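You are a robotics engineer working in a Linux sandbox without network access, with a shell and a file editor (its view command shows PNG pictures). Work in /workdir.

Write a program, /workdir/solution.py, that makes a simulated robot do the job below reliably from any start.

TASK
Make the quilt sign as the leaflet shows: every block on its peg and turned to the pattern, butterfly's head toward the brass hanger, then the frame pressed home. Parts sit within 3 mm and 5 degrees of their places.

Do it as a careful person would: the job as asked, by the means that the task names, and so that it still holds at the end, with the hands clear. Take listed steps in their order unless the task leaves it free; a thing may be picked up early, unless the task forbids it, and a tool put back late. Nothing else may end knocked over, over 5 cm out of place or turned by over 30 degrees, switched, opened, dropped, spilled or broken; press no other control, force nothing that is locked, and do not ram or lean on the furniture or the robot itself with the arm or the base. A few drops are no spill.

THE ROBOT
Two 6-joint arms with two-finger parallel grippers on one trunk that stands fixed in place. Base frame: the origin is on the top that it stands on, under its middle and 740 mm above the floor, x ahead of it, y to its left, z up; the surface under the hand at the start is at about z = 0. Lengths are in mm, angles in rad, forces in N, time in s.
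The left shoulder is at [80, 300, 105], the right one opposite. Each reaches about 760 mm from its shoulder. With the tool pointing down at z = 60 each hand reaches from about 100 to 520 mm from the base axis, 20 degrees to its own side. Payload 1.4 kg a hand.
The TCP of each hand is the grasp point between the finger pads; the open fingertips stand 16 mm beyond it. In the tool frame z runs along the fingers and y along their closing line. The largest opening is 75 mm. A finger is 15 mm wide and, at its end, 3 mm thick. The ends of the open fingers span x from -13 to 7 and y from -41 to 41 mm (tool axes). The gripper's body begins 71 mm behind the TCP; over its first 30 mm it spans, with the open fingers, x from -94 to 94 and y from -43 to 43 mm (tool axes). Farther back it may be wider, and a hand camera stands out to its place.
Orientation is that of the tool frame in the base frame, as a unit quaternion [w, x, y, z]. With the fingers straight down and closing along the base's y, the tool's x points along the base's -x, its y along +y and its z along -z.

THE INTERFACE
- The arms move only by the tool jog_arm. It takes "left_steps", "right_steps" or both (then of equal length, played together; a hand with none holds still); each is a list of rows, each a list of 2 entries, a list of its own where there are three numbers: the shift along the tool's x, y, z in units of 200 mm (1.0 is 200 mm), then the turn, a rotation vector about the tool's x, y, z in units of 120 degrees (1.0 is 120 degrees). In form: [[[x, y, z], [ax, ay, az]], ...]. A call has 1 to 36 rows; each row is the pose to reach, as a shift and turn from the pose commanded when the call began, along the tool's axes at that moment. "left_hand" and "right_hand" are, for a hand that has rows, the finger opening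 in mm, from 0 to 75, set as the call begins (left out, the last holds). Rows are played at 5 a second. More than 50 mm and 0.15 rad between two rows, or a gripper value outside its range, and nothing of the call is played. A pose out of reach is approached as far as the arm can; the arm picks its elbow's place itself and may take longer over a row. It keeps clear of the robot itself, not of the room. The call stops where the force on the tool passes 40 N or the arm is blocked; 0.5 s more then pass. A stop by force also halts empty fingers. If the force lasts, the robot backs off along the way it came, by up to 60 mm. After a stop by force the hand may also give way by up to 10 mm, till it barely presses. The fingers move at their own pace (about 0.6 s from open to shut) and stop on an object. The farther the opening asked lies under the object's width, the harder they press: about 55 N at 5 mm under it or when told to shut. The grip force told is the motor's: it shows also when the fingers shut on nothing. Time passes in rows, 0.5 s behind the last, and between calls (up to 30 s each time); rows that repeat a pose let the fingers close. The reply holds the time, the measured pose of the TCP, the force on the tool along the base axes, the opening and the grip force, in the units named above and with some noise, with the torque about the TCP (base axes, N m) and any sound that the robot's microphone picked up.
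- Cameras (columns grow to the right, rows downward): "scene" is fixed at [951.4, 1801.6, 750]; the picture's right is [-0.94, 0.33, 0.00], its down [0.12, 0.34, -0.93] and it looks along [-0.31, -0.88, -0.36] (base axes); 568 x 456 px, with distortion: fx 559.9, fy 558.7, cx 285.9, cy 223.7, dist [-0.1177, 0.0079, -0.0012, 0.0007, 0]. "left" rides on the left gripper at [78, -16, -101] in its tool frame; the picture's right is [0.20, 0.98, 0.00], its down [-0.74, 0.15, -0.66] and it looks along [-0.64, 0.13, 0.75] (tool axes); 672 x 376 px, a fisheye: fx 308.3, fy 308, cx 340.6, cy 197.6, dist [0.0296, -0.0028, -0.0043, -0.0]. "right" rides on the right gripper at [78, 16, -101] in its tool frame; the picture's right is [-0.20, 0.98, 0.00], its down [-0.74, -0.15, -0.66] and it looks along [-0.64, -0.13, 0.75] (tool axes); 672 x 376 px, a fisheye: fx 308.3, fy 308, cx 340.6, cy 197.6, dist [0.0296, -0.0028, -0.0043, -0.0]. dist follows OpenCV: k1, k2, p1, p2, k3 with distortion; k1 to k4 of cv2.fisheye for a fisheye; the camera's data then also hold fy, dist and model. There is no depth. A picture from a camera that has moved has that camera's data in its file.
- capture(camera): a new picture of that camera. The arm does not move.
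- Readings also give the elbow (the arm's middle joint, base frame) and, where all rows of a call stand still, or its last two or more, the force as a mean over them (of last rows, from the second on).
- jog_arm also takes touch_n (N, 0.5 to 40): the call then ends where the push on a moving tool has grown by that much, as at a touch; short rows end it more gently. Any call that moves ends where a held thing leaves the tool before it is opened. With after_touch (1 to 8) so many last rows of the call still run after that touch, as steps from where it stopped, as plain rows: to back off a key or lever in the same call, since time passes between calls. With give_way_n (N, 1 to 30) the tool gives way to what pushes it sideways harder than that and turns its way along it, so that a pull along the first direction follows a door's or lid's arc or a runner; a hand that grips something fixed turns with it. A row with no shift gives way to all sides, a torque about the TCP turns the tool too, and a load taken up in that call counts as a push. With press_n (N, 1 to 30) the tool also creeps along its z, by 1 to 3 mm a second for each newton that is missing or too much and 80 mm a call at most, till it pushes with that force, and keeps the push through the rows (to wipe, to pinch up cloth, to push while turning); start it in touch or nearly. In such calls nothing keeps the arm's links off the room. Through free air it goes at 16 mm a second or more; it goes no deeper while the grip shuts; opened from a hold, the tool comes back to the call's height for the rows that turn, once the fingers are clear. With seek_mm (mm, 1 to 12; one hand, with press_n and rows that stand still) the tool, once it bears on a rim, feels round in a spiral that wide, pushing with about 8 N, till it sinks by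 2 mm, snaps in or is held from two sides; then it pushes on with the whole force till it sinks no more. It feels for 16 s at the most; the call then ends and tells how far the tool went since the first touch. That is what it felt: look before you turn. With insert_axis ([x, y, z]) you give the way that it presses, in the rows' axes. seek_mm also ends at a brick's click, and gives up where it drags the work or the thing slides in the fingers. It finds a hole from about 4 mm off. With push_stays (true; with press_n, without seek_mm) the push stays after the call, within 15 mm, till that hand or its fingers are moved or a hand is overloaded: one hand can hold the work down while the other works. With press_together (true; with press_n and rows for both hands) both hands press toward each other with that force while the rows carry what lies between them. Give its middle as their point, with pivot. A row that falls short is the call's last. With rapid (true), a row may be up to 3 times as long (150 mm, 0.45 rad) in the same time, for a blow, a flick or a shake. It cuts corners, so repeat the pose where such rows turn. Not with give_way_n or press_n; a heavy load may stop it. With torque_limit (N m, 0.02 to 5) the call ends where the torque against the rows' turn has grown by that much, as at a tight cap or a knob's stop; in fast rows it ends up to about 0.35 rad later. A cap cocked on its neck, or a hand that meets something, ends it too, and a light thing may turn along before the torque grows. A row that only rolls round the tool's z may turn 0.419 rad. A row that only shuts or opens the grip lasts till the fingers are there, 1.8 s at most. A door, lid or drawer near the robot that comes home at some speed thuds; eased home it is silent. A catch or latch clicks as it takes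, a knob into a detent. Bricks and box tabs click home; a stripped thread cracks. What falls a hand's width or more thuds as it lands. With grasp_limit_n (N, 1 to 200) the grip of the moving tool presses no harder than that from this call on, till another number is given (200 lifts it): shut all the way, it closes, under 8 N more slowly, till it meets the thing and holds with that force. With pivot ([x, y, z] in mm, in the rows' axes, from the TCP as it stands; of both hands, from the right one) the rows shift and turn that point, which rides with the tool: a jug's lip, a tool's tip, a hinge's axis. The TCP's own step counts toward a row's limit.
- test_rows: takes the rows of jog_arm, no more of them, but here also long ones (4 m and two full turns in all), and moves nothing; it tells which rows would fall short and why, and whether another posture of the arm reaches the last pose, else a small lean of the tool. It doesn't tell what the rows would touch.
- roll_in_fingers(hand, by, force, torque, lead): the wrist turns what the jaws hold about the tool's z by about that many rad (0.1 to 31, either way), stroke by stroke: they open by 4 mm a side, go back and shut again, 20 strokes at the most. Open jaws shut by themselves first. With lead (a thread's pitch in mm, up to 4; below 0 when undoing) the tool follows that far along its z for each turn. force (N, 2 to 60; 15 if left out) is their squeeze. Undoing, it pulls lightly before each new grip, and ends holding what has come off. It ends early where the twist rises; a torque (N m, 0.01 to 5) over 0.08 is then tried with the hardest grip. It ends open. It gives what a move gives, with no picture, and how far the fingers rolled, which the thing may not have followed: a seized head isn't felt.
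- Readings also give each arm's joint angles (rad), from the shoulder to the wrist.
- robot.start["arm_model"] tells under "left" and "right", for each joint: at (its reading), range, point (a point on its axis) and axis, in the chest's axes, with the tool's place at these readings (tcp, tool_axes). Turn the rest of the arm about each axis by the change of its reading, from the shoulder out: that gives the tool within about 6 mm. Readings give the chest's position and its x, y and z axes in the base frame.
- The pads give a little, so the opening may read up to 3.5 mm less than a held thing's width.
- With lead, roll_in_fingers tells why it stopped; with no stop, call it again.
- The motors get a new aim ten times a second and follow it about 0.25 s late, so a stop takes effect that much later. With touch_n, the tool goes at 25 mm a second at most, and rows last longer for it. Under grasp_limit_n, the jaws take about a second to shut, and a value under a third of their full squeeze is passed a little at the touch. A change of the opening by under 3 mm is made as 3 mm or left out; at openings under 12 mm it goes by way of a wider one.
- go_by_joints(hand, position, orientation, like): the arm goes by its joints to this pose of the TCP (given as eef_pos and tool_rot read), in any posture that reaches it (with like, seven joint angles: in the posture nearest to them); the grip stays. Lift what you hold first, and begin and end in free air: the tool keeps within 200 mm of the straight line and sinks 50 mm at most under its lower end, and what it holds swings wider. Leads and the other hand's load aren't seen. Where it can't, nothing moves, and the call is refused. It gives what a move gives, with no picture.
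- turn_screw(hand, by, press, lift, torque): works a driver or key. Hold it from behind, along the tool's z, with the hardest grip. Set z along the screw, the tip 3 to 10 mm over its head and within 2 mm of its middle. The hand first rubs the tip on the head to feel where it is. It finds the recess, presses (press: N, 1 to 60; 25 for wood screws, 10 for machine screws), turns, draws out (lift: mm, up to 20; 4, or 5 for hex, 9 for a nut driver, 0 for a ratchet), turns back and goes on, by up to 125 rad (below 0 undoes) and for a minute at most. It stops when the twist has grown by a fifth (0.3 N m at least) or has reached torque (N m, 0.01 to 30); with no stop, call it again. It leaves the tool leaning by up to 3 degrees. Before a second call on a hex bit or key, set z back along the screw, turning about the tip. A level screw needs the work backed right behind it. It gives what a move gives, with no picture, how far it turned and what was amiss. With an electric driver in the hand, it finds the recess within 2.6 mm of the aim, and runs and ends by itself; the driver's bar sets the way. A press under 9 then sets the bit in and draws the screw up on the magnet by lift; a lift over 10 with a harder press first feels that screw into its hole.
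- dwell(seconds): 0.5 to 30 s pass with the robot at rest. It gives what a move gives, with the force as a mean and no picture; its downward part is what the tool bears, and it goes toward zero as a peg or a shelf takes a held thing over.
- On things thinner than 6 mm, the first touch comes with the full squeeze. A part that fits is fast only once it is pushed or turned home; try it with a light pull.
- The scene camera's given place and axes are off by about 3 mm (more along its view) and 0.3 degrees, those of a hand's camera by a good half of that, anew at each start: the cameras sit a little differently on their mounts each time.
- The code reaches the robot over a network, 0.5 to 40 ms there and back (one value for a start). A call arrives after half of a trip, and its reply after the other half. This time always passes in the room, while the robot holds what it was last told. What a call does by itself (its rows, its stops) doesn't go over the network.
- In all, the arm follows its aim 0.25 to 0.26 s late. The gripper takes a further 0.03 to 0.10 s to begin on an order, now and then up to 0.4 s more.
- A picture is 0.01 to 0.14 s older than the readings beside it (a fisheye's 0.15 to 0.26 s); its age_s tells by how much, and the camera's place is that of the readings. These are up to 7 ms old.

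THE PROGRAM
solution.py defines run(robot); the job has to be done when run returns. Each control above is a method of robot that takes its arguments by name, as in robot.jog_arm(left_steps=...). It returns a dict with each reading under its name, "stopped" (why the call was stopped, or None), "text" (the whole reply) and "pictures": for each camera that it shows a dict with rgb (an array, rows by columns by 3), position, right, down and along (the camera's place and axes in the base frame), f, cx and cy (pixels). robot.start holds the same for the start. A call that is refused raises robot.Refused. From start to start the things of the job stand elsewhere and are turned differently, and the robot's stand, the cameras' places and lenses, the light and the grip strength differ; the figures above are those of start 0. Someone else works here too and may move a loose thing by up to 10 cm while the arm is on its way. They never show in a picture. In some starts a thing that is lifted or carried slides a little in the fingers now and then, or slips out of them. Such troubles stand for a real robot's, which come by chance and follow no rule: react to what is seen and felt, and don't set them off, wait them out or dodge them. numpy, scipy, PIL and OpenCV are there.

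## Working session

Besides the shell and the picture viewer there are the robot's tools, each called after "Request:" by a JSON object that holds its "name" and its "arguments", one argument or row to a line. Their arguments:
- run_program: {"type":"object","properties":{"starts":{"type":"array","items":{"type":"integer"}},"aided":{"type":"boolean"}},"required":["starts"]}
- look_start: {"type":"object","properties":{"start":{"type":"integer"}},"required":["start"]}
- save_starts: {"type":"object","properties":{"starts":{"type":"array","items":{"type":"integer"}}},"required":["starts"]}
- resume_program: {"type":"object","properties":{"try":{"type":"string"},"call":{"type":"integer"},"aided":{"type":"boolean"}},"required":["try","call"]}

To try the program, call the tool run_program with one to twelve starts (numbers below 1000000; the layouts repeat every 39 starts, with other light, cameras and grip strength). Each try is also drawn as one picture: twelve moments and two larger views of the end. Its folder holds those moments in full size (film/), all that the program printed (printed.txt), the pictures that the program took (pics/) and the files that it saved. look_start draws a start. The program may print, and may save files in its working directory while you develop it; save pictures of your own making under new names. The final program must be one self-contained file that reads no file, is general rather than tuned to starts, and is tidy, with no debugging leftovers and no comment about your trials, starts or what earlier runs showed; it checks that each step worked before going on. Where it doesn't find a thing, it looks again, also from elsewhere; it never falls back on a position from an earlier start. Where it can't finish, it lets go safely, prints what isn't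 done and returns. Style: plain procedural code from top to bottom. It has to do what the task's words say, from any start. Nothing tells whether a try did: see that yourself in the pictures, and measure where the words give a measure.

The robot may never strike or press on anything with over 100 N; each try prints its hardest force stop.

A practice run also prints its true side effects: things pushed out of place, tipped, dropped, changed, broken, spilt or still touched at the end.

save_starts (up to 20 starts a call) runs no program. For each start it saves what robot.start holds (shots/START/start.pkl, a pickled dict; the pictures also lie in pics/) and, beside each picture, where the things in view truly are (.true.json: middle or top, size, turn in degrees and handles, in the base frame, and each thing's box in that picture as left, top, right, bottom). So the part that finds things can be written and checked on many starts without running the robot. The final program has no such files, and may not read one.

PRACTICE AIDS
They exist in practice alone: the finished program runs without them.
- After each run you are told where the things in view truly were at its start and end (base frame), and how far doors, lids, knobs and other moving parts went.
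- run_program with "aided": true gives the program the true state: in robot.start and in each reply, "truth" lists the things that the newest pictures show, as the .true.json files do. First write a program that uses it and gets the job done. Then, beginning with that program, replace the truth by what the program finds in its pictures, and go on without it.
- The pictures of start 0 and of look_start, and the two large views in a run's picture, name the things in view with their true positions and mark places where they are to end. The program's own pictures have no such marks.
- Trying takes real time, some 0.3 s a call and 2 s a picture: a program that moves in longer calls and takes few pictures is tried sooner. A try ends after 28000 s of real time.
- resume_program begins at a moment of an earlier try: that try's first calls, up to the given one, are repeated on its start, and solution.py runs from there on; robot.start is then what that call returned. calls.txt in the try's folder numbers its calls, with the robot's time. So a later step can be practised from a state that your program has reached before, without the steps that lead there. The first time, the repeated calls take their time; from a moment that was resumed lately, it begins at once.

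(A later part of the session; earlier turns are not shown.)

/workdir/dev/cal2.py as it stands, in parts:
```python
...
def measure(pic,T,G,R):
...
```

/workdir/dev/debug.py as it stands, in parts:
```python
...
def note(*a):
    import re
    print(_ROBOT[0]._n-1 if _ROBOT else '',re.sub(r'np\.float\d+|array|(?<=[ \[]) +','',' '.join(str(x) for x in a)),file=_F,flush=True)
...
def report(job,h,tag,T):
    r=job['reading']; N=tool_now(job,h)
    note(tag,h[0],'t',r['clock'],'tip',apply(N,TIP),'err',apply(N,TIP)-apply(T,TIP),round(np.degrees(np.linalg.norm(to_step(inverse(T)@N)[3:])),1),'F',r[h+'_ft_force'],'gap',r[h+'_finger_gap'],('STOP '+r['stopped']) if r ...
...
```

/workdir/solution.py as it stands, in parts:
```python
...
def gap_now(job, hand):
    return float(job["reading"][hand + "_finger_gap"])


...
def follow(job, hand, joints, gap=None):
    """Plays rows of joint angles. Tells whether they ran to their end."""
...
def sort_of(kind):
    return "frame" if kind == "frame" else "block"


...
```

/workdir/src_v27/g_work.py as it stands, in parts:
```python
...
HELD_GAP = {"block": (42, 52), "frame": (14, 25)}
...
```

```bash
cd /workdir && cp -r src src_v28 && grep -n -B1 -A4 'moved = follow' src/f_move.py; grep -n -A10 '^def still_held' src/g_work.py; for f in src/*.py; do echo "== $f"; head -n 2 $f | cat -A | cut -c1-90; tail -n 2 $f | cat -A | cut -c1-90; done; grep -n 'print' dev/*.py | grep -i 'logwrap\|debug.py' | head
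```

```text
67-    ending = goal + DITHER * [1, stiffer, stiffer, 1, 1, 1] if shake else [goal + lead, goal]
68:    moved = follow(job, hand, np.vstack([rows, ending]), gap)
69-    report(job, hand, "move", T)  #D
70-    return moved
71-
72-
15:def still_held(job):
16-    if job["held"]:
17-        low, high = HELD_GAP[sort_of(job["held"]["kind"])]
18-        if not low < gap_now(job, job["held"]["hand"]) < high:
19-            note("LOST", job["held"]["kind"])  #D
20-            lose_hold(job)
21-    return job["held"] is not None
22-
23-
24-def carry_over(job, T, height):
25-    """Carries the held thing to this height over the pose T. Tells whether it got there."""
== src/a_geom.py
import cv2$
import numpy as np$
    return flat(slot[0] * PITCH, slot[1] * PITCH, FIELD_TOP, PATTERN[slot][1] * QUARTER)$
$
== src/b_vision.py
$
# ---------------------------------------------------------------- pictures$
    broad_side_shows = inverse(T)[2, 3] - BLOCK_TOP > 0.12 * fit["range"]$
    return dict(fit, pose=T if painted else T @ over, good=fit["good"] and broad_side_show
== src/c_arm.py
$
# ---------------------------------------------------------------- the arms$
    marks = np.linspace(0, length[-1], int(np.ceil(length[-1])) + 1)[1:]$
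    return np.stack([np.interp(marks, length, angles) for angles in fine.T], -1)$
== src/d_world.py
$
# ---------------------------------------------------------------- what is known of the ta
    i, j = np.moveaxis(np.round((places[..., :2] - MAP_CORNER) / CELL).astype(int), -1, 0)
    return heights[i.clip(0, MAP_SHAPE[0] - 1), j.clip(0, MAP_SHAPE[1] - 1)]$
== src/e_plan.py
$
# ---------------------------------------------------------------- planning$
    note("  way cost", round(best[0], 1))  #D$
    return best[1]$
== src/f_move.py
$
# ---------------------------------------------------------------- moving a hand$
    search(job, of_kind)$
    return [t for t in of_kind() if t["askew"]] or of_kind()$
== src/g_work.py
$
# ---------------------------------------------------------------- taking and setting down
            break$
    return slots$
== src/h_frame.py
$
# ---------------------------------------------------------------- the frame$
        mark_missing(job, "frame", board_pose(job["calibration"]) @ FRAME_SEAT)$
    return False$
== src/z_run.py
$
# ---------------------------------------------------------------- the job$
    undone = left_undone(job)$
    print("Not done: " + "; ".join(undone) + "." if undone else "The quilt sign is made.")
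dev/debug.py:2:np.set_printoptions(precision=1,suppress=True,linewidth=250)
dev/debug.py:7:    print(_ROBOT[0]._n-1 if _ROBOT else '',re.sub(r'np\.float\d+|array|(?<=[ \[]) +','',' '.join(str(x) for x in a)),file=_F,flush=True)
```

```bash
cd /workdir && python3 - <<'EOF'
import re,glob
p='src/f_move.py'; s=open(p).read()
s=s.replace('''    moved = follow(job, hand, np.vstack([rows, ending]), gap)
    report(job, hand, "move", T)  #D
    return moved
''','''    return follow(job, hand, np.vstack([rows, ending]), gap)
''')
open(p,'w').write(s)
p='src/g_work.py'; s=open(p).read()
s=s.replace('''        low, high = HELD_GAP[sort_of(job["held"]["kind"])]
        if not low < gap_now(job, job["held"]["hand"]) < high:
            note("LOST", job["held"]["kind"])  #D
''','''        sort = sort_of(job["held"]["kind"])
        low, high = HELD_GAP[sort]
        if not low < gap_now(job, job["held"]["hand"]) < high:
            note("LOST", job["held"]["kind"])  #D
            print(f"Lost hold of the {sort}; looking for it again.")
''')
open(p,'w').write(s)
fs=sorted(glob.glob('src/*.py'))
for f in fs:
    s=open(f).read().rstrip('\n')+'\n'
    open(f,'w').write(s+('\n' if f!=fs[-1] else ''))
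EOF
cp solution.py /tmp/prev.py; ./final.sh; diff /tmp/prev.py solution.py; awk 'length>120' solution.py
python3 - <<'EOF'
import ast,re
src=open('/workdir/solution.py').read(); t=ast.parse(src)
names=[n.name for n in t.body if isinstance(n,ast.FunctionDef)]
for n in t.body:
    if isinstance(n,ast.Assign):
        names+=[x.id for tg in n.targets for x in ast.walk(tg) if isinstance(x,ast.Name)]
print('unused:',[n for n in names if len(re.findall(r'\b'+n+r'\b',src))<2])
print('file access:',re.findall(r'open\(|pickle|np\.load|imread|truth',src))
EOF
```

```text
637a638
> 
854a856
> 
1167a1170
> 
1346a1350
> 
1410,1411c1414
<     moved = follow(job, hand, np.vstack([rows, ending]), gap)
<     return moved
---
>     return follow(job, hand, np.vstack([rows, ending]), gap)
1512a1516
> 
1528c1532,1533
<         low, high = HELD_GAP[sort_of(job["held"]["kind"])]
---
>         sort = sort_of(job["held"]["kind"])
>         low, high = HELD_GAP[sort]
1529a1535
>             print(f"Lost hold of the {sort}; looking for it again.")
1799a1806
> 
1919a1927
> 
unused: ['run']
file access: []
```

Request:
{"name": "run_program", "arguments": {
  "starts": [20007,20048,20089,20130,20171,20212,20253,20294,20335,20376,20417,20458]
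}}

```text
start 20007: the program ran to its end; ended at 628 s after 315 calls; force stops 0; side effects: none; picture: runs/034_start20007/film.png
truly, at the start (base frame, mm): blue quilt block middle [269.0, 356.0, 10.0], turned -164.0 degrees; red quilt block middle [396.0, 350.0, 10.0], turned 106.0 degrees; green quilt block middle [601.0, 285.0, 10.0], turned -148.0 degrees; red quilt block middle [85.0, 94.0, 10.0], turned -2.0 degrees; butterfly block middle [455.0, 459.0, 10.0], turned 55.0 degrees; red quilt block middle [364.0, -226.0, 10.0], turned 65.0 degrees; green quilt block middle [174.0, -35.0, 10.0], turned -100.0 degrees; red quilt block middle [475.0, 305.0, 10.0], turned -60.0 degrees; blue quilt block middle [430.0, 192.0, 10.0], turned 26.0 degrees; quilt sign frame middle [472.0, -86.0, 17.0], turned -142.0 degrees; red enamel paint can middle [304.0, -346.0, 37.0], turned -136.0 degrees; quilt sign board middle [298.0, 127.0, 14.0], turned -135.0 degrees; blue enamel paint can middle [223.0, -400.0, 37.0], turned -148.0 degrees; green enamel paint can middle [173.0, -484.0, 37.0], turned -119.0 degrees; daisy spinner leaflet middle [743.0, -319.0, 133.0], turned 45.0 degrees; quilt sign leaflet middle [792.0, 160.0, 133.0], turned -140.0 degrees
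truly, at the end (base frame, mm): blue quilt block middle [218.0, 138.0, 27.0], turned 135.0 degrees; red quilt block middle [321.0, 104.0, 27.0], turned 46.0 degrees; green quilt block middle [286.0, 207.0, 27.0], turned 45.0 degrees; red quilt block middle [252.0, 103.0, 27.0], turned -45.0 degrees; butterfly block middle [287.0, 138.0, 27.0], turned -135.0 degrees; red quilt block middle [252.0, 172.0, 27.0], turned -135.0 degrees; green quilt block middle [287.0, 69.0, 27.0], turned -135.0 degrees; red quilt block middle [321.0, 172.0, 27.0], turned 135.0 degrees; blue quilt block middle [355.0, 138.0, 27.0], turned -44.0 degrees; quilt sign frame middle [286.0, 138.0, 30.0], turned -135.0 degrees; blue enamel paint can middle [223.0, -400.0, 37.0], turned -148.0 degrees; red enamel paint can middle [304.0, -346.0, 37.0], turned -136.0 degrees; green enamel paint can middle [173.0, -484.0, 37.0], turned -119.0 degrees; clay pot middle [297.0, -693.0, 55.0], turned 45.0 degrees; quilt sign board middle [298.0, 127.0, 14.0], turned -135.0 degrees
The quilt sign is made.

start 20048: the program ran to its end; ended at 627 s after 320 calls; force stops 0; side effects: none; picture: runs/034_start20048/film.png
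truly, at the start (base frame, mm): blue quilt block middle [288.0, 345.0, 10.0], turned 24.0 degrees; red quilt block middle [434.0, 235.0, 10.0], turned 81.0 degrees; green quilt block middle [406.0, 344.0, 10.0], turned -119.0 degrees; red quilt block middle [99.0, 116.0, 10.0], turned 38.0 degrees; butterfly block middle [507.0, 391.0, 10.0], turned 135.0 degrees; red quilt block middle [211.0, -84.0, 10.0], turned -108.0 degrees; green quilt block middle [298.0, -170.0, 10.0], turned 33.0 degrees; red quilt block middle [516.0, 169.0, 10.0], turned 94.0 degrees; blue quilt block middle [588.0, 220.0, 10.0], turned 94.0 degrees; quilt sign frame middle [468.0, -46.0, 17.0], turned -29.0 degrees; red enamel paint can middle [304.0, -346.0, 37.0], turned -136.0 degrees; quilt sign board middle [298.0, 127.0, 14.0], turned -135.0 degrees; blue enamel paint can middle [223.0, -400.0, 37.0], turned -148.0 degrees; green enamel paint can middle [173.0, -484.0, 37.0], turned -119.0 degrees; daisy spinner leaflet middle [743.0, -319.0, 133.0], turned 45.0 degrees; quilt sign leaflet middle [804.0, 183.0, 133.0], turned -139.0 degrees
truly, at the end (base frame, mm): blue quilt block middle [355.0, 138.0, 27.0], turned -45.0 degrees; red quilt block middle [321.0, 104.0, 27.0], turned 45.0 degrees; green quilt block middle [286.0, 69.0, 27.0], turned -135.0 degrees; red quilt block middle [252.0, 172.0, 27.0], turned -135.0 degrees; butterfly block middle [286.0, 138.0, 27.0], turned -135.0 degrees; red quilt block middle [321.0, 173.0, 27.0], turned 135.0 degrees; green quilt block middle [286.0, 207.0, 27.0], turned 44.0 degrees; red quilt block middle [251.0, 103.0, 27.0], turned -45.0 degrees; blue quilt block middle [217.0, 138.0, 27.0], turned 135.0 degrees; quilt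 sign frame middle [286.0, 138.0, 30.0], turned 45.0 degrees; blue enamel paint can middle [223.0, -400.0, 37.0], turned -148.0 degrees; red enamel paint can middle [304.0, -346.0, 37.0], turned -136.0 degrees; green enamel paint can middle [173.0, -484.0, 37.0], turned -119.0 degrees; clay pot middle [297.0, -693.0, 55.0], turned 45.0 degrees; quilt sign board middle [298.0, 127.0, 14.0], turned -135.0 degrees
The quilt sign is made.

start 20089: the program ran to its end; ended at 794 s after 379 calls; force stops 0; side effects: none; picture: runs/034_start20089/film.png
truly, at the start (base frame, mm): blue quilt block middle [278.0, 269.0, 10.0], turned -86.0 degrees; red quilt block middle [237.0, 58.0, 10.0], turned -175.0 degrees; green quilt block middle [157.0, 89.0, 10.0], turned 56.0 degrees; red quilt block middle [584.0, -342.0, 10.0], turned 56.0 degrees; butterfly block middle [321.0, 137.0, 10.0], turned 131.0 degrees; red quilt block middle [287.0, -432.0, 10.0], turned -62.0 degrees; green quilt block middle [632.0, -244.0, 10.0], turned -8.0 degrees; red quilt block middle [397.0, 37.0, 10.0], turned -91.0 degrees; blue quilt block middle [228.0, 185.0, 10.0], turned -131.0 degrees; quilt sign frame middle [570.0, -59.0, 17.0], turned -9.0 degrees; quilt sign leaflet middle [606.0, 306.0, 133.0], turned -93.0 degrees; quilt sign board middle [321.0, -100.0, 14.0], turned -90.0 degrees; red enamel paint can middle [660.0, -430.0, 37.0], turned -91.0 degrees; blue enamel paint can middle [640.0, -525.0, 37.0], turned -103.0 degrees; green enamel paint can middle [665.0, -620.0, 37.0], turned -74.0 degrees
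truly, at the end (base frame, mm): blue quilt block middle [256.0, -149.0, 27.0], turned -179.0 degrees; red quilt block middle [354.0, -100.0, 27.0], turned 90.0 degrees; green quilt block middle [354.0, -149.0, 27.0], turned -90.0 degrees; red quilt block middle [255.0, -101.0, 27.0], turned -90.0 degrees; butterfly block middle [305.0, -100.0, 27.0], turned -89.0 degrees; red quilt block middle [305.0, -51.0, 27.0], turned -180.0 degrees; green quilt block middle [255.0, -51.0, 27.0], turned 90.0 degrees; red quilt block middle [305.0, -150.0, 27.0], turned 1.0 degrees; blue quilt block middle [353.0, -51.0, 27.0], turned 0.0 degrees; quilt sign frame middle [305.0, -100.0, 30.0], turned 0.0 degrees; quilt sign board middle [321.0, -100.0, 14.0], turned -90.0 degrees; quilt sign leaflet middle [606.0, 306.0, 133.0], turned -93.0 degrees
The quilt sign is made.

start 20130: the program ran to its end; ended at 723 s after 350 calls; force stops 0; side effects: none; picture: runs/034_start20130/film.png
truly, at the start (base frame, mm): blue quilt block middle [473.0, 144.0, 10.0], turned 78.0 degrees; red quilt block middle [127.0, 115.0, 10.0], turned -41.0 degrees; green quilt block middle [389.0, 152.0, 10.0], turned -59.0 degrees; red quilt block middle [355.0, -379.0, 10.0], turned 20.0 degrees; butterfly block middle [206.0, 143.0, 10.0], turned 72.0 degrees; red quilt block middle [307.0, -199.0, 10.0], turned -88.0 degrees; green quilt block middle [409.0, -189.0, 10.0], turned 15.0 degrees; red quilt block middle [332.0, 339.0, 10.0], turned -54.0 degrees; blue quilt block middle [461.0, 245.0, 10.0], turned 55.0 degrees; quilt sign frame middle [608.0, -39.0, 17.0], turned -1.0 degrees; quilt sign leaflet middle [647.0, 368.0, 133.0], turned -91.0 degrees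; red enamel paint can middle [660.0, -330.0, 37.0], turned -91.0 degrees; blue enamel paint can middle [640.0, -425.0, 37.0], turned -103.0 degrees; quilt sign board middle [321.0, 0.0, 14.0], turned -90.0 degrees; green enamel paint can middle [665.0, -520.0, 37.0], turned -74.0 degrees
truly, at the end (base frame, mm): blue quilt block middle [255.0, -49.0, 27.0], turned -180.0 degrees; red quilt block middle [354.0, -1.0, 27.0], turned 89.0 degrees; green quilt block middle [256.0, 49.0, 27.0], turned 90.0 degrees; red quilt block middle [256.0, 0.0, 27.0], turned -90.0 degrees; butterfly block middle [305.0, 0.0, 27.0], turned -90.0 degrees; red quilt block middle [305.0, -49.0, 27.0], turned 0.0 degrees; green quilt block middle [354.0, -49.0, 27.0], turned -90.0 degrees; red quilt block middle [305.0, 48.0, 27.0], turned -180.0 degrees; blue quilt block middle [354.0, 48.0, 27.0], turned 0.0 degrees; quilt sign frame middle [305.0, 0.0, 30.0], turned 0.0 degrees; quilt sign leaflet middle [647.0, 368.0, 133.0], turned -91.0 degrees
The quilt sign is made.

start 20171: the program ran to its end; ended at 798 s after 392 calls; force stops 0; side effects: none; picture: runs/034_start20171/film.png
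truly, at the start (base frame, mm): blue quilt block middle [430.0, 197.0, 10.0], turned 70.0 degrees; red quilt block middle [407.0, -10.0, 10.0], turned 93.0 degrees; green quilt block middle [166.0, 197.0, 10.0], turned 99.0 degrees; red quilt block middle [341.0, -373.0, 10.0], turned 122.0 degrees; butterfly block middle [82.0, -55.0, 10.0], turned 87.0 degrees; red quilt block middle [611.0, -348.0, 10.0], turned 67.0 degrees; green quilt block middle [370.0, -476.0, 10.0], turned -74.0 degrees; red quilt block middle [296.0, 69.0, 10.0], turned -59.0 degrees; blue quilt block middle [463.0, 92.0, 10.0], turned 164.0 degrees; quilt sign frame middle [608.0, -159.0, 17.0], turned -3.0 degrees; quilt sign board middle [321.0, -150.0, 14.0], turned -90.0 degrees; quilt sign leaflet middle [659.0, 227.0, 133.0], turned -88.0 degrees; red enamel paint can middle [660.0, -480.0, 37.0], turned -91.0 degrees; blue enamel paint can middle [640.0, -575.0, 37.0], turned -103.0 degrees
truly, at the end (base frame, mm): blue quilt block middle [354.0, -102.0, 27.0], turned -1.0 degrees; red quilt block middle [305.0, -199.0, 27.0], turned 0.0 degrees; green quilt block middle [256.0, -101.0, 27.0], turned 90.0 degrees; red quilt block middle [354.0, -150.0, 27.0], turned 90.0 degrees; butterfly block middle [305.0, -150.0, 27.0], turned -90.0 degrees; red quilt block middle [256.0, -150.0, 27.0], turned -90.0 degrees; green quilt block middle [354.0, -200.0, 27.0], turned -90.0 degrees; red quilt block middle [305.0, -102.0, 27.0], turned 180.0 degrees; blue quilt block middle [256.0, -199.0, 27.0], turned 180.0 degrees; quilt sign frame middle [305.0, -150.0, 30.0], turned 90.0 degrees; quilt sign board middle [321.0, -150.0, 14.0], turned -90.0 degrees
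The quilt sign is made.

start 20212: the program ran to its end; ended at 680 s after 338 calls; force stops 0; side effects: none; picture: runs/034_start20212/film.png
truly, at the start (base frame, mm): blue quilt block middle [428.0, 539.0, 10.0], turned -97.0 degrees; green quilt block middle [241.0, 374.0, 10.0], turned 80.0 degrees; red quilt block middle [214.0, 35.0, 10.0], turned -133.0 degrees; butterfly block middle [254.0, 527.0, 10.0], turned 53.0 degrees; red quilt block middle [251.0, -110.0, 10.0], turned -180.0 degrees; green quilt block middle [439.0, -75.0, 10.0], turned -47.0 degrees; red quilt block middle [417.0, 347.0, 10.0], turned 33.0 degrees; blue quilt block middle [376.0, 469.0, 10.0], turned 9.0 degrees; quilt sign frame middle [574.0, 202.0, 17.0], turned 82.0 degrees; quilt sign board middle [321.0, 200.0, 14.0], turned -90.0 degrees; blue enamel paint can middle [640.0, -225.0, 37.0], turned -103.0 degrees; green enamel paint can middle [665.0, -320.0, 37.0], turned -74.0 degrees; red enamel paint can middle [660.0, -130.0, 37.0], turned -91.0 degrees; quilt sign leaflet middle [650.0, 578.0, 133.0], turned -92.0 degrees
truly, at the end (base frame, mm): blue quilt block middle [256.0, 151.0, 27.0], turned 180.0 degrees; red quilt block middle [256.0, 200.0, 27.0], turned -90.0 degrees; green quilt block middle [353.0, 152.0, 27.0], turned -90.0 degrees; red quilt block middle [304.0, 250.0, 27.0], turned -180.0 degrees; butterfly block middle [304.0, 200.0, 27.0], turned -90.0 degrees; red quilt block middle [305.0, 151.0, 27.0], turned 1.0 degrees; green quilt block middle [256.0, 249.0, 27.0], turned 90.0 degrees; red quilt block middle [353.0, 201.0, 27.0], turned 90.0 degrees; blue quilt block middle [353.0, 250.0, 27.0], turned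 0.0 degrees; quilt sign frame middle [305.0, 200.0, 30.0], turned 0.0 degrees; quilt sign board middle [321.0, 200.0, 14.0], turned -90.0 degrees
The quilt sign is made.

start 20253: the program ran to its end; ended at 710 s after 348 calls; force stops 0; side effects: none; picture: runs/034_start20253/film.png
truly, at the start (base frame, mm): blue quilt block middle [354.0, 254.0, 10.0], turned -19.0 degrees; red quilt block middle [190.0, 125.0, 10.0], turned -66.0 degrees; green quilt block middle [255.0, 308.0, 10.0], turned -89.0 degrees; red quilt block middle [407.0, -318.0, 10.0], turned 56.0 degrees; butterfly block middle [228.0, 222.0, 10.0], turned -86.0 degrees; red quilt block middle [316.0, -293.0, 10.0], turned -40.0 degrees; green quilt block middle [602.0, -279.0, 10.0], turned -126.0 degrees; red quilt block middle [451.0, 202.0, 10.0], turned -48.0 degrees; blue quilt block middle [295.0, 160.0, 10.0], turned 177.0 degrees; quilt sign frame middle [566.0, -51.0, 17.0], turned 68.0 degrees; quilt sign leaflet middle [645.0, 374.0, 133.0], turned -84.0 degrees; quilt sign board middle [321.0, -50.0, 14.0], turned -90.0 degrees; red enamel paint can middle [660.0, -380.0, 37.0], turned -91.0 degrees; blue enamel paint can middle [640.0, -475.0, 37.0], turned -103.0 degrees; green enamel paint can middle [665.0, -570.0, 37.0], turned -74.0 degrees
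truly, at the end (base frame, mm): blue quilt block middle [354.0, -2.0, 27.0], turned 0.0 degrees; red quilt block middle [306.0, -2.0, 27.0], turned 180.0 degrees; green quilt block middle [354.0, -99.0, 27.0], turned -89.0 degrees; red quilt block middle [305.0, -100.0, 27.0], turned 0.0 degrees; butterfly block middle [305.0, -50.0, 27.0], turned -90.0 degrees; red quilt block middle [354.0, -50.0, 27.0], turned 90.0 degrees; green quilt block middle [256.0, -2.0, 27.0], turned 90.0 degrees; red quilt block middle [256.0, -50.0, 27.0], turned -91.0 degrees; blue quilt block middle [256.0, -100.0, 27.0], turned 180.0 degrees; quilt sign frame middle [305.0, -50.0, 30.0], turned 90.0 degrees; quilt sign board middle [321.0, -50.0, 14.0], turned -90.0 degrees; quilt sign leaflet middle [645.0, 374.0, 133.0], turned -84.0 degrees
The quilt sign is made.

start 20294: the program ran to its end; ended at 776 s after 380 calls; force stops 0; side effects: none; picture: runs/034_start20294/film.png
truly, at the start (base frame, mm): blue quilt block middle [462.0, 171.0, 10.0], turned 133.0 degrees; red quilt block middle [153.0, 27.0, 10.0], turned 159.0 degrees; green quilt block middle [204.0, 124.0, 10.0], turned 48.0 degrees; red quilt block middle [390.0, -272.0, 10.0], turned 174.0 degrees; butterfly block middle [326.0, 56.0, 10.0], turned 44.0 degrees; red quilt block middle [376.0, -347.0, 10.0], turned -89.0 degrees; green quilt block middle [476.0, -125.0, 10.0], turned 5.0 degrees; red quilt block middle [313.0, 135.0, 10.0], turned -105.0 degrees; blue quilt block middle [475.0, 0.0, 10.0], turned 170.0 degrees; quilt sign frame middle [651.0, -79.0, 17.0], turned 27.0 degrees; quilt sign leaflet middle [621.0, 317.0, 133.0], turned -89.0 degrees; quilt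 sign board middle [321.0, -100.0, 14.0], turned -90.0 degrees; red enamel paint can middle [660.0, -430.0, 37.0], turned -91.0 degrees; green enamel paint can middle [665.0, -620.0, 37.0], turned -74.0 degrees
truly, at the end (base frame, mm): blue quilt block middle [257.0, -149.0, 27.0], turned 179.0 degrees; red quilt block middle [355.0, -100.0, 27.0], turned 90.0 degrees; green quilt block middle [257.0, -52.0, 27.0], turned 90.0 degrees; red quilt block middle [306.0, -52.0, 27.0], turned 180.0 degrees; butterfly block middle [305.0, -101.0, 27.0], turned -90.0 degrees; red quilt block middle [306.0, -149.0, 27.0], turned 0.0 degrees; green quilt block middle [354.0, -149.0, 27.0], turned -90.0 degrees; red quilt block middle [257.0, -100.0, 27.0], turned -90.0 degrees; blue quilt block middle [354.0, -52.0, 27.0], turned 0.0 degrees; quilt sign frame middle [306.0, -101.0, 30.0], turned 90.0 degrees; quilt sign board middle [322.0, -101.0, 14.0], turned -90.0 degrees; quilt sign leaflet middle [621.0, 317.0, 133.0], turned -89.0 degrees
Lost hold of the block; looking for it again.
The quilt sign is made.

start 20335: the program ran to its end; ended at 712 s after 362 calls; force stops 0; side effects: none; picture: runs/034_start20335/film.png
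truly, at the start (base frame, mm): blue quilt block middle [194.0, 245.0, 10.0], turned 176.0 degrees; red quilt block middle [290.0, 72.0, 10.0], turned 46.0 degrees; green quilt block middle [300.0, 223.0, 10.0], turned 83.0 degrees; red quilt block middle [553.0, -405.0, 10.0], turned -68.0 degrees; butterfly block middle [382.0, 148.0, 10.0], turned -49.0 degrees; red quilt block middle [367.0, -427.0, 10.0], turned -123.0 degrees; green quilt block middle [456.0, -308.0, 10.0], turned -7.0 degrees; red quilt block middle [143.0, 79.0, 10.0], turned 91.0 degrees; blue quilt block middle [111.0, -33.0, 10.0], turned 18.0 degrees; quilt sign frame middle [602.0, -31.0, 17.0], turned -49.0 degrees; quilt sign leaflet middle [589.0, 365.0, 133.0], turned -90.0 degrees; quilt sign board middle [321.0, -100.0, 14.0], turned -90.0 degrees; red enamel paint can middle [660.0, -430.0, 37.0], turned -91.0 degrees; blue enamel paint can middle [640.0, -525.0, 37.0], turned -103.0 degrees; green enamel paint can middle [665.0, -620.0, 37.0], turned -74.0 degrees
truly, at the end (base frame, mm): blue quilt block middle [256.0, -149.0, 27.0], turned -180.0 degrees; red quilt block middle [354.0, -100.0, 27.0], turned 90.0 degrees; green quilt block middle [255.0, -52.0, 27.0], turned 90.0 degrees; red quilt block middle [256.0, -101.0, 27.0], turned -90.0 degrees; butterfly block middle [305.0, -101.0, 27.0], turned -90.0 degrees; red quilt block middle [305.0, -149.0, 27.0], turned 1.0 degrees; green quilt block middle [354.0, -149.0, 27.0], turned -90.0 degrees; red quilt block middle [305.0, -51.0, 27.0], turned -180.0 degrees; blue quilt block middle [354.0, -51.0, 27.0], turned 0.0 degrees; quilt sign frame middle [305.0, -100.0, 30.0], turned -90.0 degrees; quilt sign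 board middle [321.0, -100.0, 14.0], turned -90.0 degrees; quilt sign leaflet middle [589.0, 365.0, 133.0], turned -90.0 degrees
The quilt sign is made.

start 20376: the program ran to its end; ended at 594 s after 300 calls; force stops 0; side effects: none; picture: runs/034_start20376/film.png
truly, at the start (base frame, mm): blue quilt block middle [612.0, 32.0, 10.0], turned -145.0 degrees; red quilt block middle [418.0, 320.0, 10.0], turned 61.0 degrees; green quilt block middle [454.0, 215.0, 10.0], turned 33.0 degrees; red quilt block middle [125.0, 10.0, 10.0], turned 31.0 degrees; butterfly block middle [379.0, 416.0, 10.0], turned -81.0 degrees; red quilt block middle [144.0, -84.0, 10.0], turned 26.0 degrees; green quilt block middle [240.0, -5.0, 10.0], turned -45.0 degrees; red quilt block middle [489.0, 73.0, 10.0], turned 167.0 degrees; blue quilt block middle [512.0, 266.0, 10.0], turned -66.0 degrees; quilt sign frame middle [424.0, -151.0, 17.0], turned -73.0 degrees; red enamel paint can middle [304.0, -346.0, 37.0], turned -136.0 degrees; quilt sign board middle [298.0, 127.0, 14.0], turned -135.0 degrees; blue enamel paint can middle [223.0, -400.0, 37.0], turned -148.0 degrees; green enamel paint can middle [173.0, -484.0, 37.0], turned -119.0 degrees; daisy spinner leaflet middle [743.0, -319.0, 133.0], turned 45.0 degrees; quilt sign leaflet middle [781.0, 266.0, 133.0], turned -127.0 degrees
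truly, at the end (base frame, mm): blue quilt block middle [217.0, 138.0, 27.0], turned 135.0 degrees; red quilt block middle [320.0, 104.0, 27.0], turned 45.0 degrees; green quilt block middle [286.0, 207.0, 27.0], turned 45.0 degrees; red quilt block middle [252.0, 104.0, 27.0], turned -45.0 degrees; butterfly block middle [286.0, 138.0, 27.0], turned -136.0 degrees; red quilt block middle [320.0, 173.0, 27.0], turned 135.0 degrees; green quilt block middle [286.0, 69.0, 27.0], turned -134.0 degrees; red quilt block middle [251.0, 172.0, 27.0], turned -135.0 degrees; blue quilt block middle [355.0, 138.0, 27.0], turned -44.0 degrees; quilt sign frame middle [286.0, 138.0, 30.0], turned 45.0 degrees; green enamel paint can middle [173.0, -484.0, 37.0], turned -119.0 degrees; blue enamel paint can middle [223.0, -400.0, 37.0], turned -148.0 degrees; red enamel paint can middle [304.0, -346.0, 37.0], turned -136.0 degrees; clay pot middle [297.0, -693.0, 55.0], turned 45.0 degrees; quilt sign board middle [297.0, 127.0, 14.0], turned -135.0 degrees
The quilt sign is made.

start 20417: the program ran to its end; ended at 614 s after 298 calls; force stops 0; side effects: none; picture: runs/034_start20417/film.png
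truly, at the start (base frame, mm): blue quilt block middle [91.0, -56.0, 10.0], turned 116.0 degrees; red quilt block middle [274.0, 375.0, 10.0], turned 148.0 degrees; green quilt block middle [378.0, 229.0, 10.0], turned -9.0 degrees; red quilt block middle [278.0, -140.0, 10.0], turned 13.0 degrees; butterfly block middle [240.0, 211.0, 10.0], turned -67.0 degrees; red quilt block middle [428.0, -89.0, 10.0], turned 13.0 degrees; green quilt block middle [455.0, -225.0, 10.0], turned 114.0 degrees; red quilt block middle [517.0, 109.0, 10.0], turned -24.0 degrees; blue quilt block middle [363.0, 323.0, 10.0], turned 148.0 degrees; quilt sign frame middle [598.0, -51.0, 17.0], turned 173.0 degrees; quilt sign leaflet middle [574.0, 408.0, 133.0], turned -82.0 degrees; red enamel paint can middle [610.0, -330.0, 37.0], turned -91.0 degrees; blue enamel paint can middle [590.0, -425.0, 37.0], turned -103.0 degrees; green enamel paint can middle [615.0, -520.0, 37.0], turned -74.0 degrees; quilt sign board middle [271.0, 0.0, 14.0], turned -90.0 degrees
truly, at the end (base frame, mm): blue quilt block middle [206.0, -49.0, 27.0], turned 179.0 degrees; red quilt block middle [255.0, -50.0, 27.0], turned 0.0 degrees; green quilt block middle [206.0, 48.0, 27.0], turned 90.0 degrees; red quilt block middle [255.0, 48.0, 27.0], turned -180.0 degrees; butterfly block middle [255.0, 0.0, 27.0], turned -90.0 degrees; red quilt block middle [304.0, 0.0, 27.0], turned 90.0 degrees; green quilt block middle [304.0, -49.0, 27.0], turned -90.0 degrees; red quilt block middle [206.0, 0.0, 27.0], turned -90.0 degrees; blue quilt block middle [304.0, 49.0, 27.0], turned 0.0 degrees; quilt sign frame middle [255.0, 0.0, 30.0], turned 180.0 degrees; quilt sign leaflet middle [574.0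, 408.0, 133.0], turned -82.0 degrees; blue enamel paint can middle [590.0, -425.0, 37.0], turned -103.0 degrees; green enamel paint can middle [615.0, -520.0, 37.0], turned -74.0 degrees; red enamel paint can middle [610.0, -330.0, 37.0], turned -91.0 degrees
The quilt sign is made.

start 20458: the program ran to its end; ended at 617 s after 301 calls; force stops 0; side effects: none; picture: runs/034_start20458/film.png
truly, at the start (base frame, mm): blue quilt block middle [346.0, 46.0, 10.0], turned -162.0 degrees; green quilt block middle [245.0, 136.0, 10.0], turned -163.0 degrees; red quilt block middle [393.0, -274.0, 10.0], turned 114.0 degrees; butterfly block middle [342.0, 231.0, 10.0], turned 166.0 degrees; red quilt block middle [508.0, -417.0, 10.0], turned -151.0 degrees; green quilt block middle [285.0, -373.0, 10.0], turned -16.0 degrees; red quilt block middle [487.0, 96.0, 10.0], turned -18.0 degrees; blue quilt block middle [426.0, 177.0, 10.0], turned 141.0 degrees; quilt sign frame middle [585.0, -240.0, 17.0], turned 146.0 degrees; quilt sign board middle [321.0, -100.0, 14.0], turned -90.0 degrees; quilt sign leaflet middle [641.0, 230.0, 133.0], turned -88.0 degrees; red enamel paint can middle [660.0, -430.0, 37.0], turned -91.0 degrees
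truly, at the end (base frame, mm): blue quilt block middle [256.0, -150.0, 27.0], turned -179.0 degrees; red quilt block middle [305.0, -51.0, 27.0], turned -180.0 degrees; green quilt block middle [256.0, -52.0, 27.0], turned 90.0 degrees; red quilt block middle [354.0, -100.0, 27.0], turned 91.0 degrees; butterfly block middle [305.0, -100.0, 27.0], turned -89.0 degrees; red quilt block middle [305.0, -149.0, 27.0], turned 1.0 degrees; green quilt block middle [354.0, -149.0, 27.0], turned -89.0 degrees; red quilt block middle [257.0, -100.0, 27.0], turned -90.0 degrees; blue quilt block middle [354.0, -51.0, 27.0], turned 0.0 degrees; quilt sign frame middle [305.0, -100.0, 30.0], turned 180.0 degrees; quilt sign board middle [321.0, -100.0, 14.0], turned -90.0 degrees
The quilt sign is made.
```

```bash
cd /workdir && python3 - <<'EOF'
s=open('dev/measure33.py').read()
open('dev/measure.py','w').write("import numpy as np\ndef check(D):\n"+''.join('    '+l+'\n' for l in s[s.index('P={'):].splitlines()))
EOF
cd dev && python3 - <<'EOF'
from measure import check
check({
20007:((298,127,-135),"b218,138,27,135 r321,104,27,46 g286,207,27,45 r252,103,27,-45 y287,138,27,-135 r252,172,27,-135 g287,69,27,-135 r321,172,27,135 b355,138,27,-44",(286,138,30,-135)),
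20048:((298,127,-135),"b355,138,27,-45 r321,104,27,45 g286,69,27,-135 r252,172,27,-135 y286,138,27,-135 r321,173,27,135 g286,207,27,44 r251,103,27,-45 b217,138,27,135",(286,138,30,45)),
20089:((321,-100,-90),"b256,-149,27,-179 r354,-100,27,90 g354,-149,27,-90 r255,-101,27,-90 y305,-100,27,-89 r305,-51,27,-180 g255,-51,27,90 r305,-150,27,1 b353,-51,27,0",(305,-100,30,0)),
20130:((321,0,-90),"b255,-49,27,-180 r354,-1,27,89 g256,49,27,90 r256,0,27,-90 y305,0,27,-90 r305,-49,27,0 g354,-49,27,-90 r305,48,27,-180 b354,48,27,0",(305,0,30,0)),
20171:((321,-150,-90),"b354,-102,27,-1 r305,-199,27,0 g256,-101,27,90 r354,-150,27,90 y305,-150,27,-90 r256,-150,27,-90 g354,-200,27,-90 r305,-102,27,180 b256,-199,27,180",(305,-150,30,90)),
20212:((321,200,-90),"b256,151,27,180 r256,200,27,-90 g353,152,27,-90 r304,250,27,-180 y304,200,27,-90 r305,151,27,1 g256,249,27,90 r353,201,27,90 b353,250,27,0",(305,200,30,0)),
20253:((321,-50,-90),"b354,-2,27,0 r306,-2,27,180 g354,-99,27,-89 r305,-100,27,0 y305,-50,27,-90 r354,-50,27,90 g256,-2,27,90 r256,-50,27,-91 b256,-100,27,180",(305,-50,30,90)),
20294:((322,-101,-90),"b257,-149,27,179 r355,-100,27,90 g257,-52,27,90 r306,-52,27,180 y305,-101,27,-90 r306,-149,27,0 g354,-149,27,-90 r257,-100,27,-90 b354,-52,27,0",(306,-101,30,90)),
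20335:((321,-100,-90),"b256,-149,27,-180 r354,-100,27,90 g255,-52,27,90 r256,-101,27,-90 y305,-101,27,-90 r305,-149,27,1 g354,-149,27,-90 r305,-51,27,-180 b354,-51,27,0",(305,-100,30,-90)),
20376:((297,127,-135),"b217,138,27,135 r320,104,27,45 g286,207,27,45 r252,104,27,-45 y286,138,27,-136 r320,173,27,135 g286,69,27,-134 r251,172,27,-135 b355,138,27,-44",(286,138,30,45)),
20417:((271,0,-90),"b206,-49,27,179 r255,-50,27,0 g206,48,27,90 r255,48,27,-180 y255,0,27,-90 r304,0,27,90 g304,-49,27,-90 r206,0,27,-90 b304,49,27,0",(255,0,30,180)),
20458:((321,-100,-90),"b256,-150,27,-179 r305,-51,27,-180 g256,-52,27,90 r354,-100,27,91 y305,-100,27,-89 r305,-149,27,1 g354,-149,27,-89 r257,-100,27,-90 b354,-51,27,0",(305,-100,30,180)),
})
EOF
cd /workdir && python3 - <<'EOF'
import glob,cv2,numpy as np
fs=sorted(glob.glob('runs/034_start20294/pics/*.png'))
fs=[f for f in fs if 'scene' not in f]
print(len(fs))
ims=[]
for f in fs:
    im=cv2.resize(cv2.imread(f),(168,94),interpolation=cv2.INTER_AREA)
    cv2.putText(im,f.split('/')[-1][:5],(2,11),0,0.4,(255,255,255),1); ims.append(im)
while len(ims)%10: ims.append(ims[0]*0)
cv2.imwrite('/tmp/sheet20294.png',np.vstack([np.hstack(ims[i:i+10]) for i in range(0,len(ims),10)]))
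EOF
```

```text
20007 9 blocks worst 1.0 mm 1 deg frame 0.8 mm 0 deg
20048 9 blocks worst 1.2 mm 1 deg frame 0.8 mm 0 deg
20089 9 blocks worst 1.4 mm 1 deg frame 0.0 mm 0 deg
20130 9 blocks worst 1.0 mm 1 deg frame 0.0 mm 0 deg
20171 9 blocks worst 1.0 mm 1 deg frame 0.0 mm 0 deg
20212 9 blocks worst 1.4 mm 1 deg frame 0.0 mm 0 deg
20253 9 blocks worst 1.4 mm 1 deg frame 0.0 mm 0 deg
20294 9 blocks worst 1.4 mm 1 deg frame 0.0 mm 0 deg
20335 9 blocks worst 1.4 mm 1 deg frame 0.0 mm 0 deg
20376 9 blocks worst 1.0 mm 1 deg frame 0.4 mm 0 deg
20417 9 blocks worst 1.0 mm 1 deg frame 0.0 mm 0 deg
20458 9 blocks worst 1.0 mm 1 deg frame 0.0 mm 0 deg
100
```

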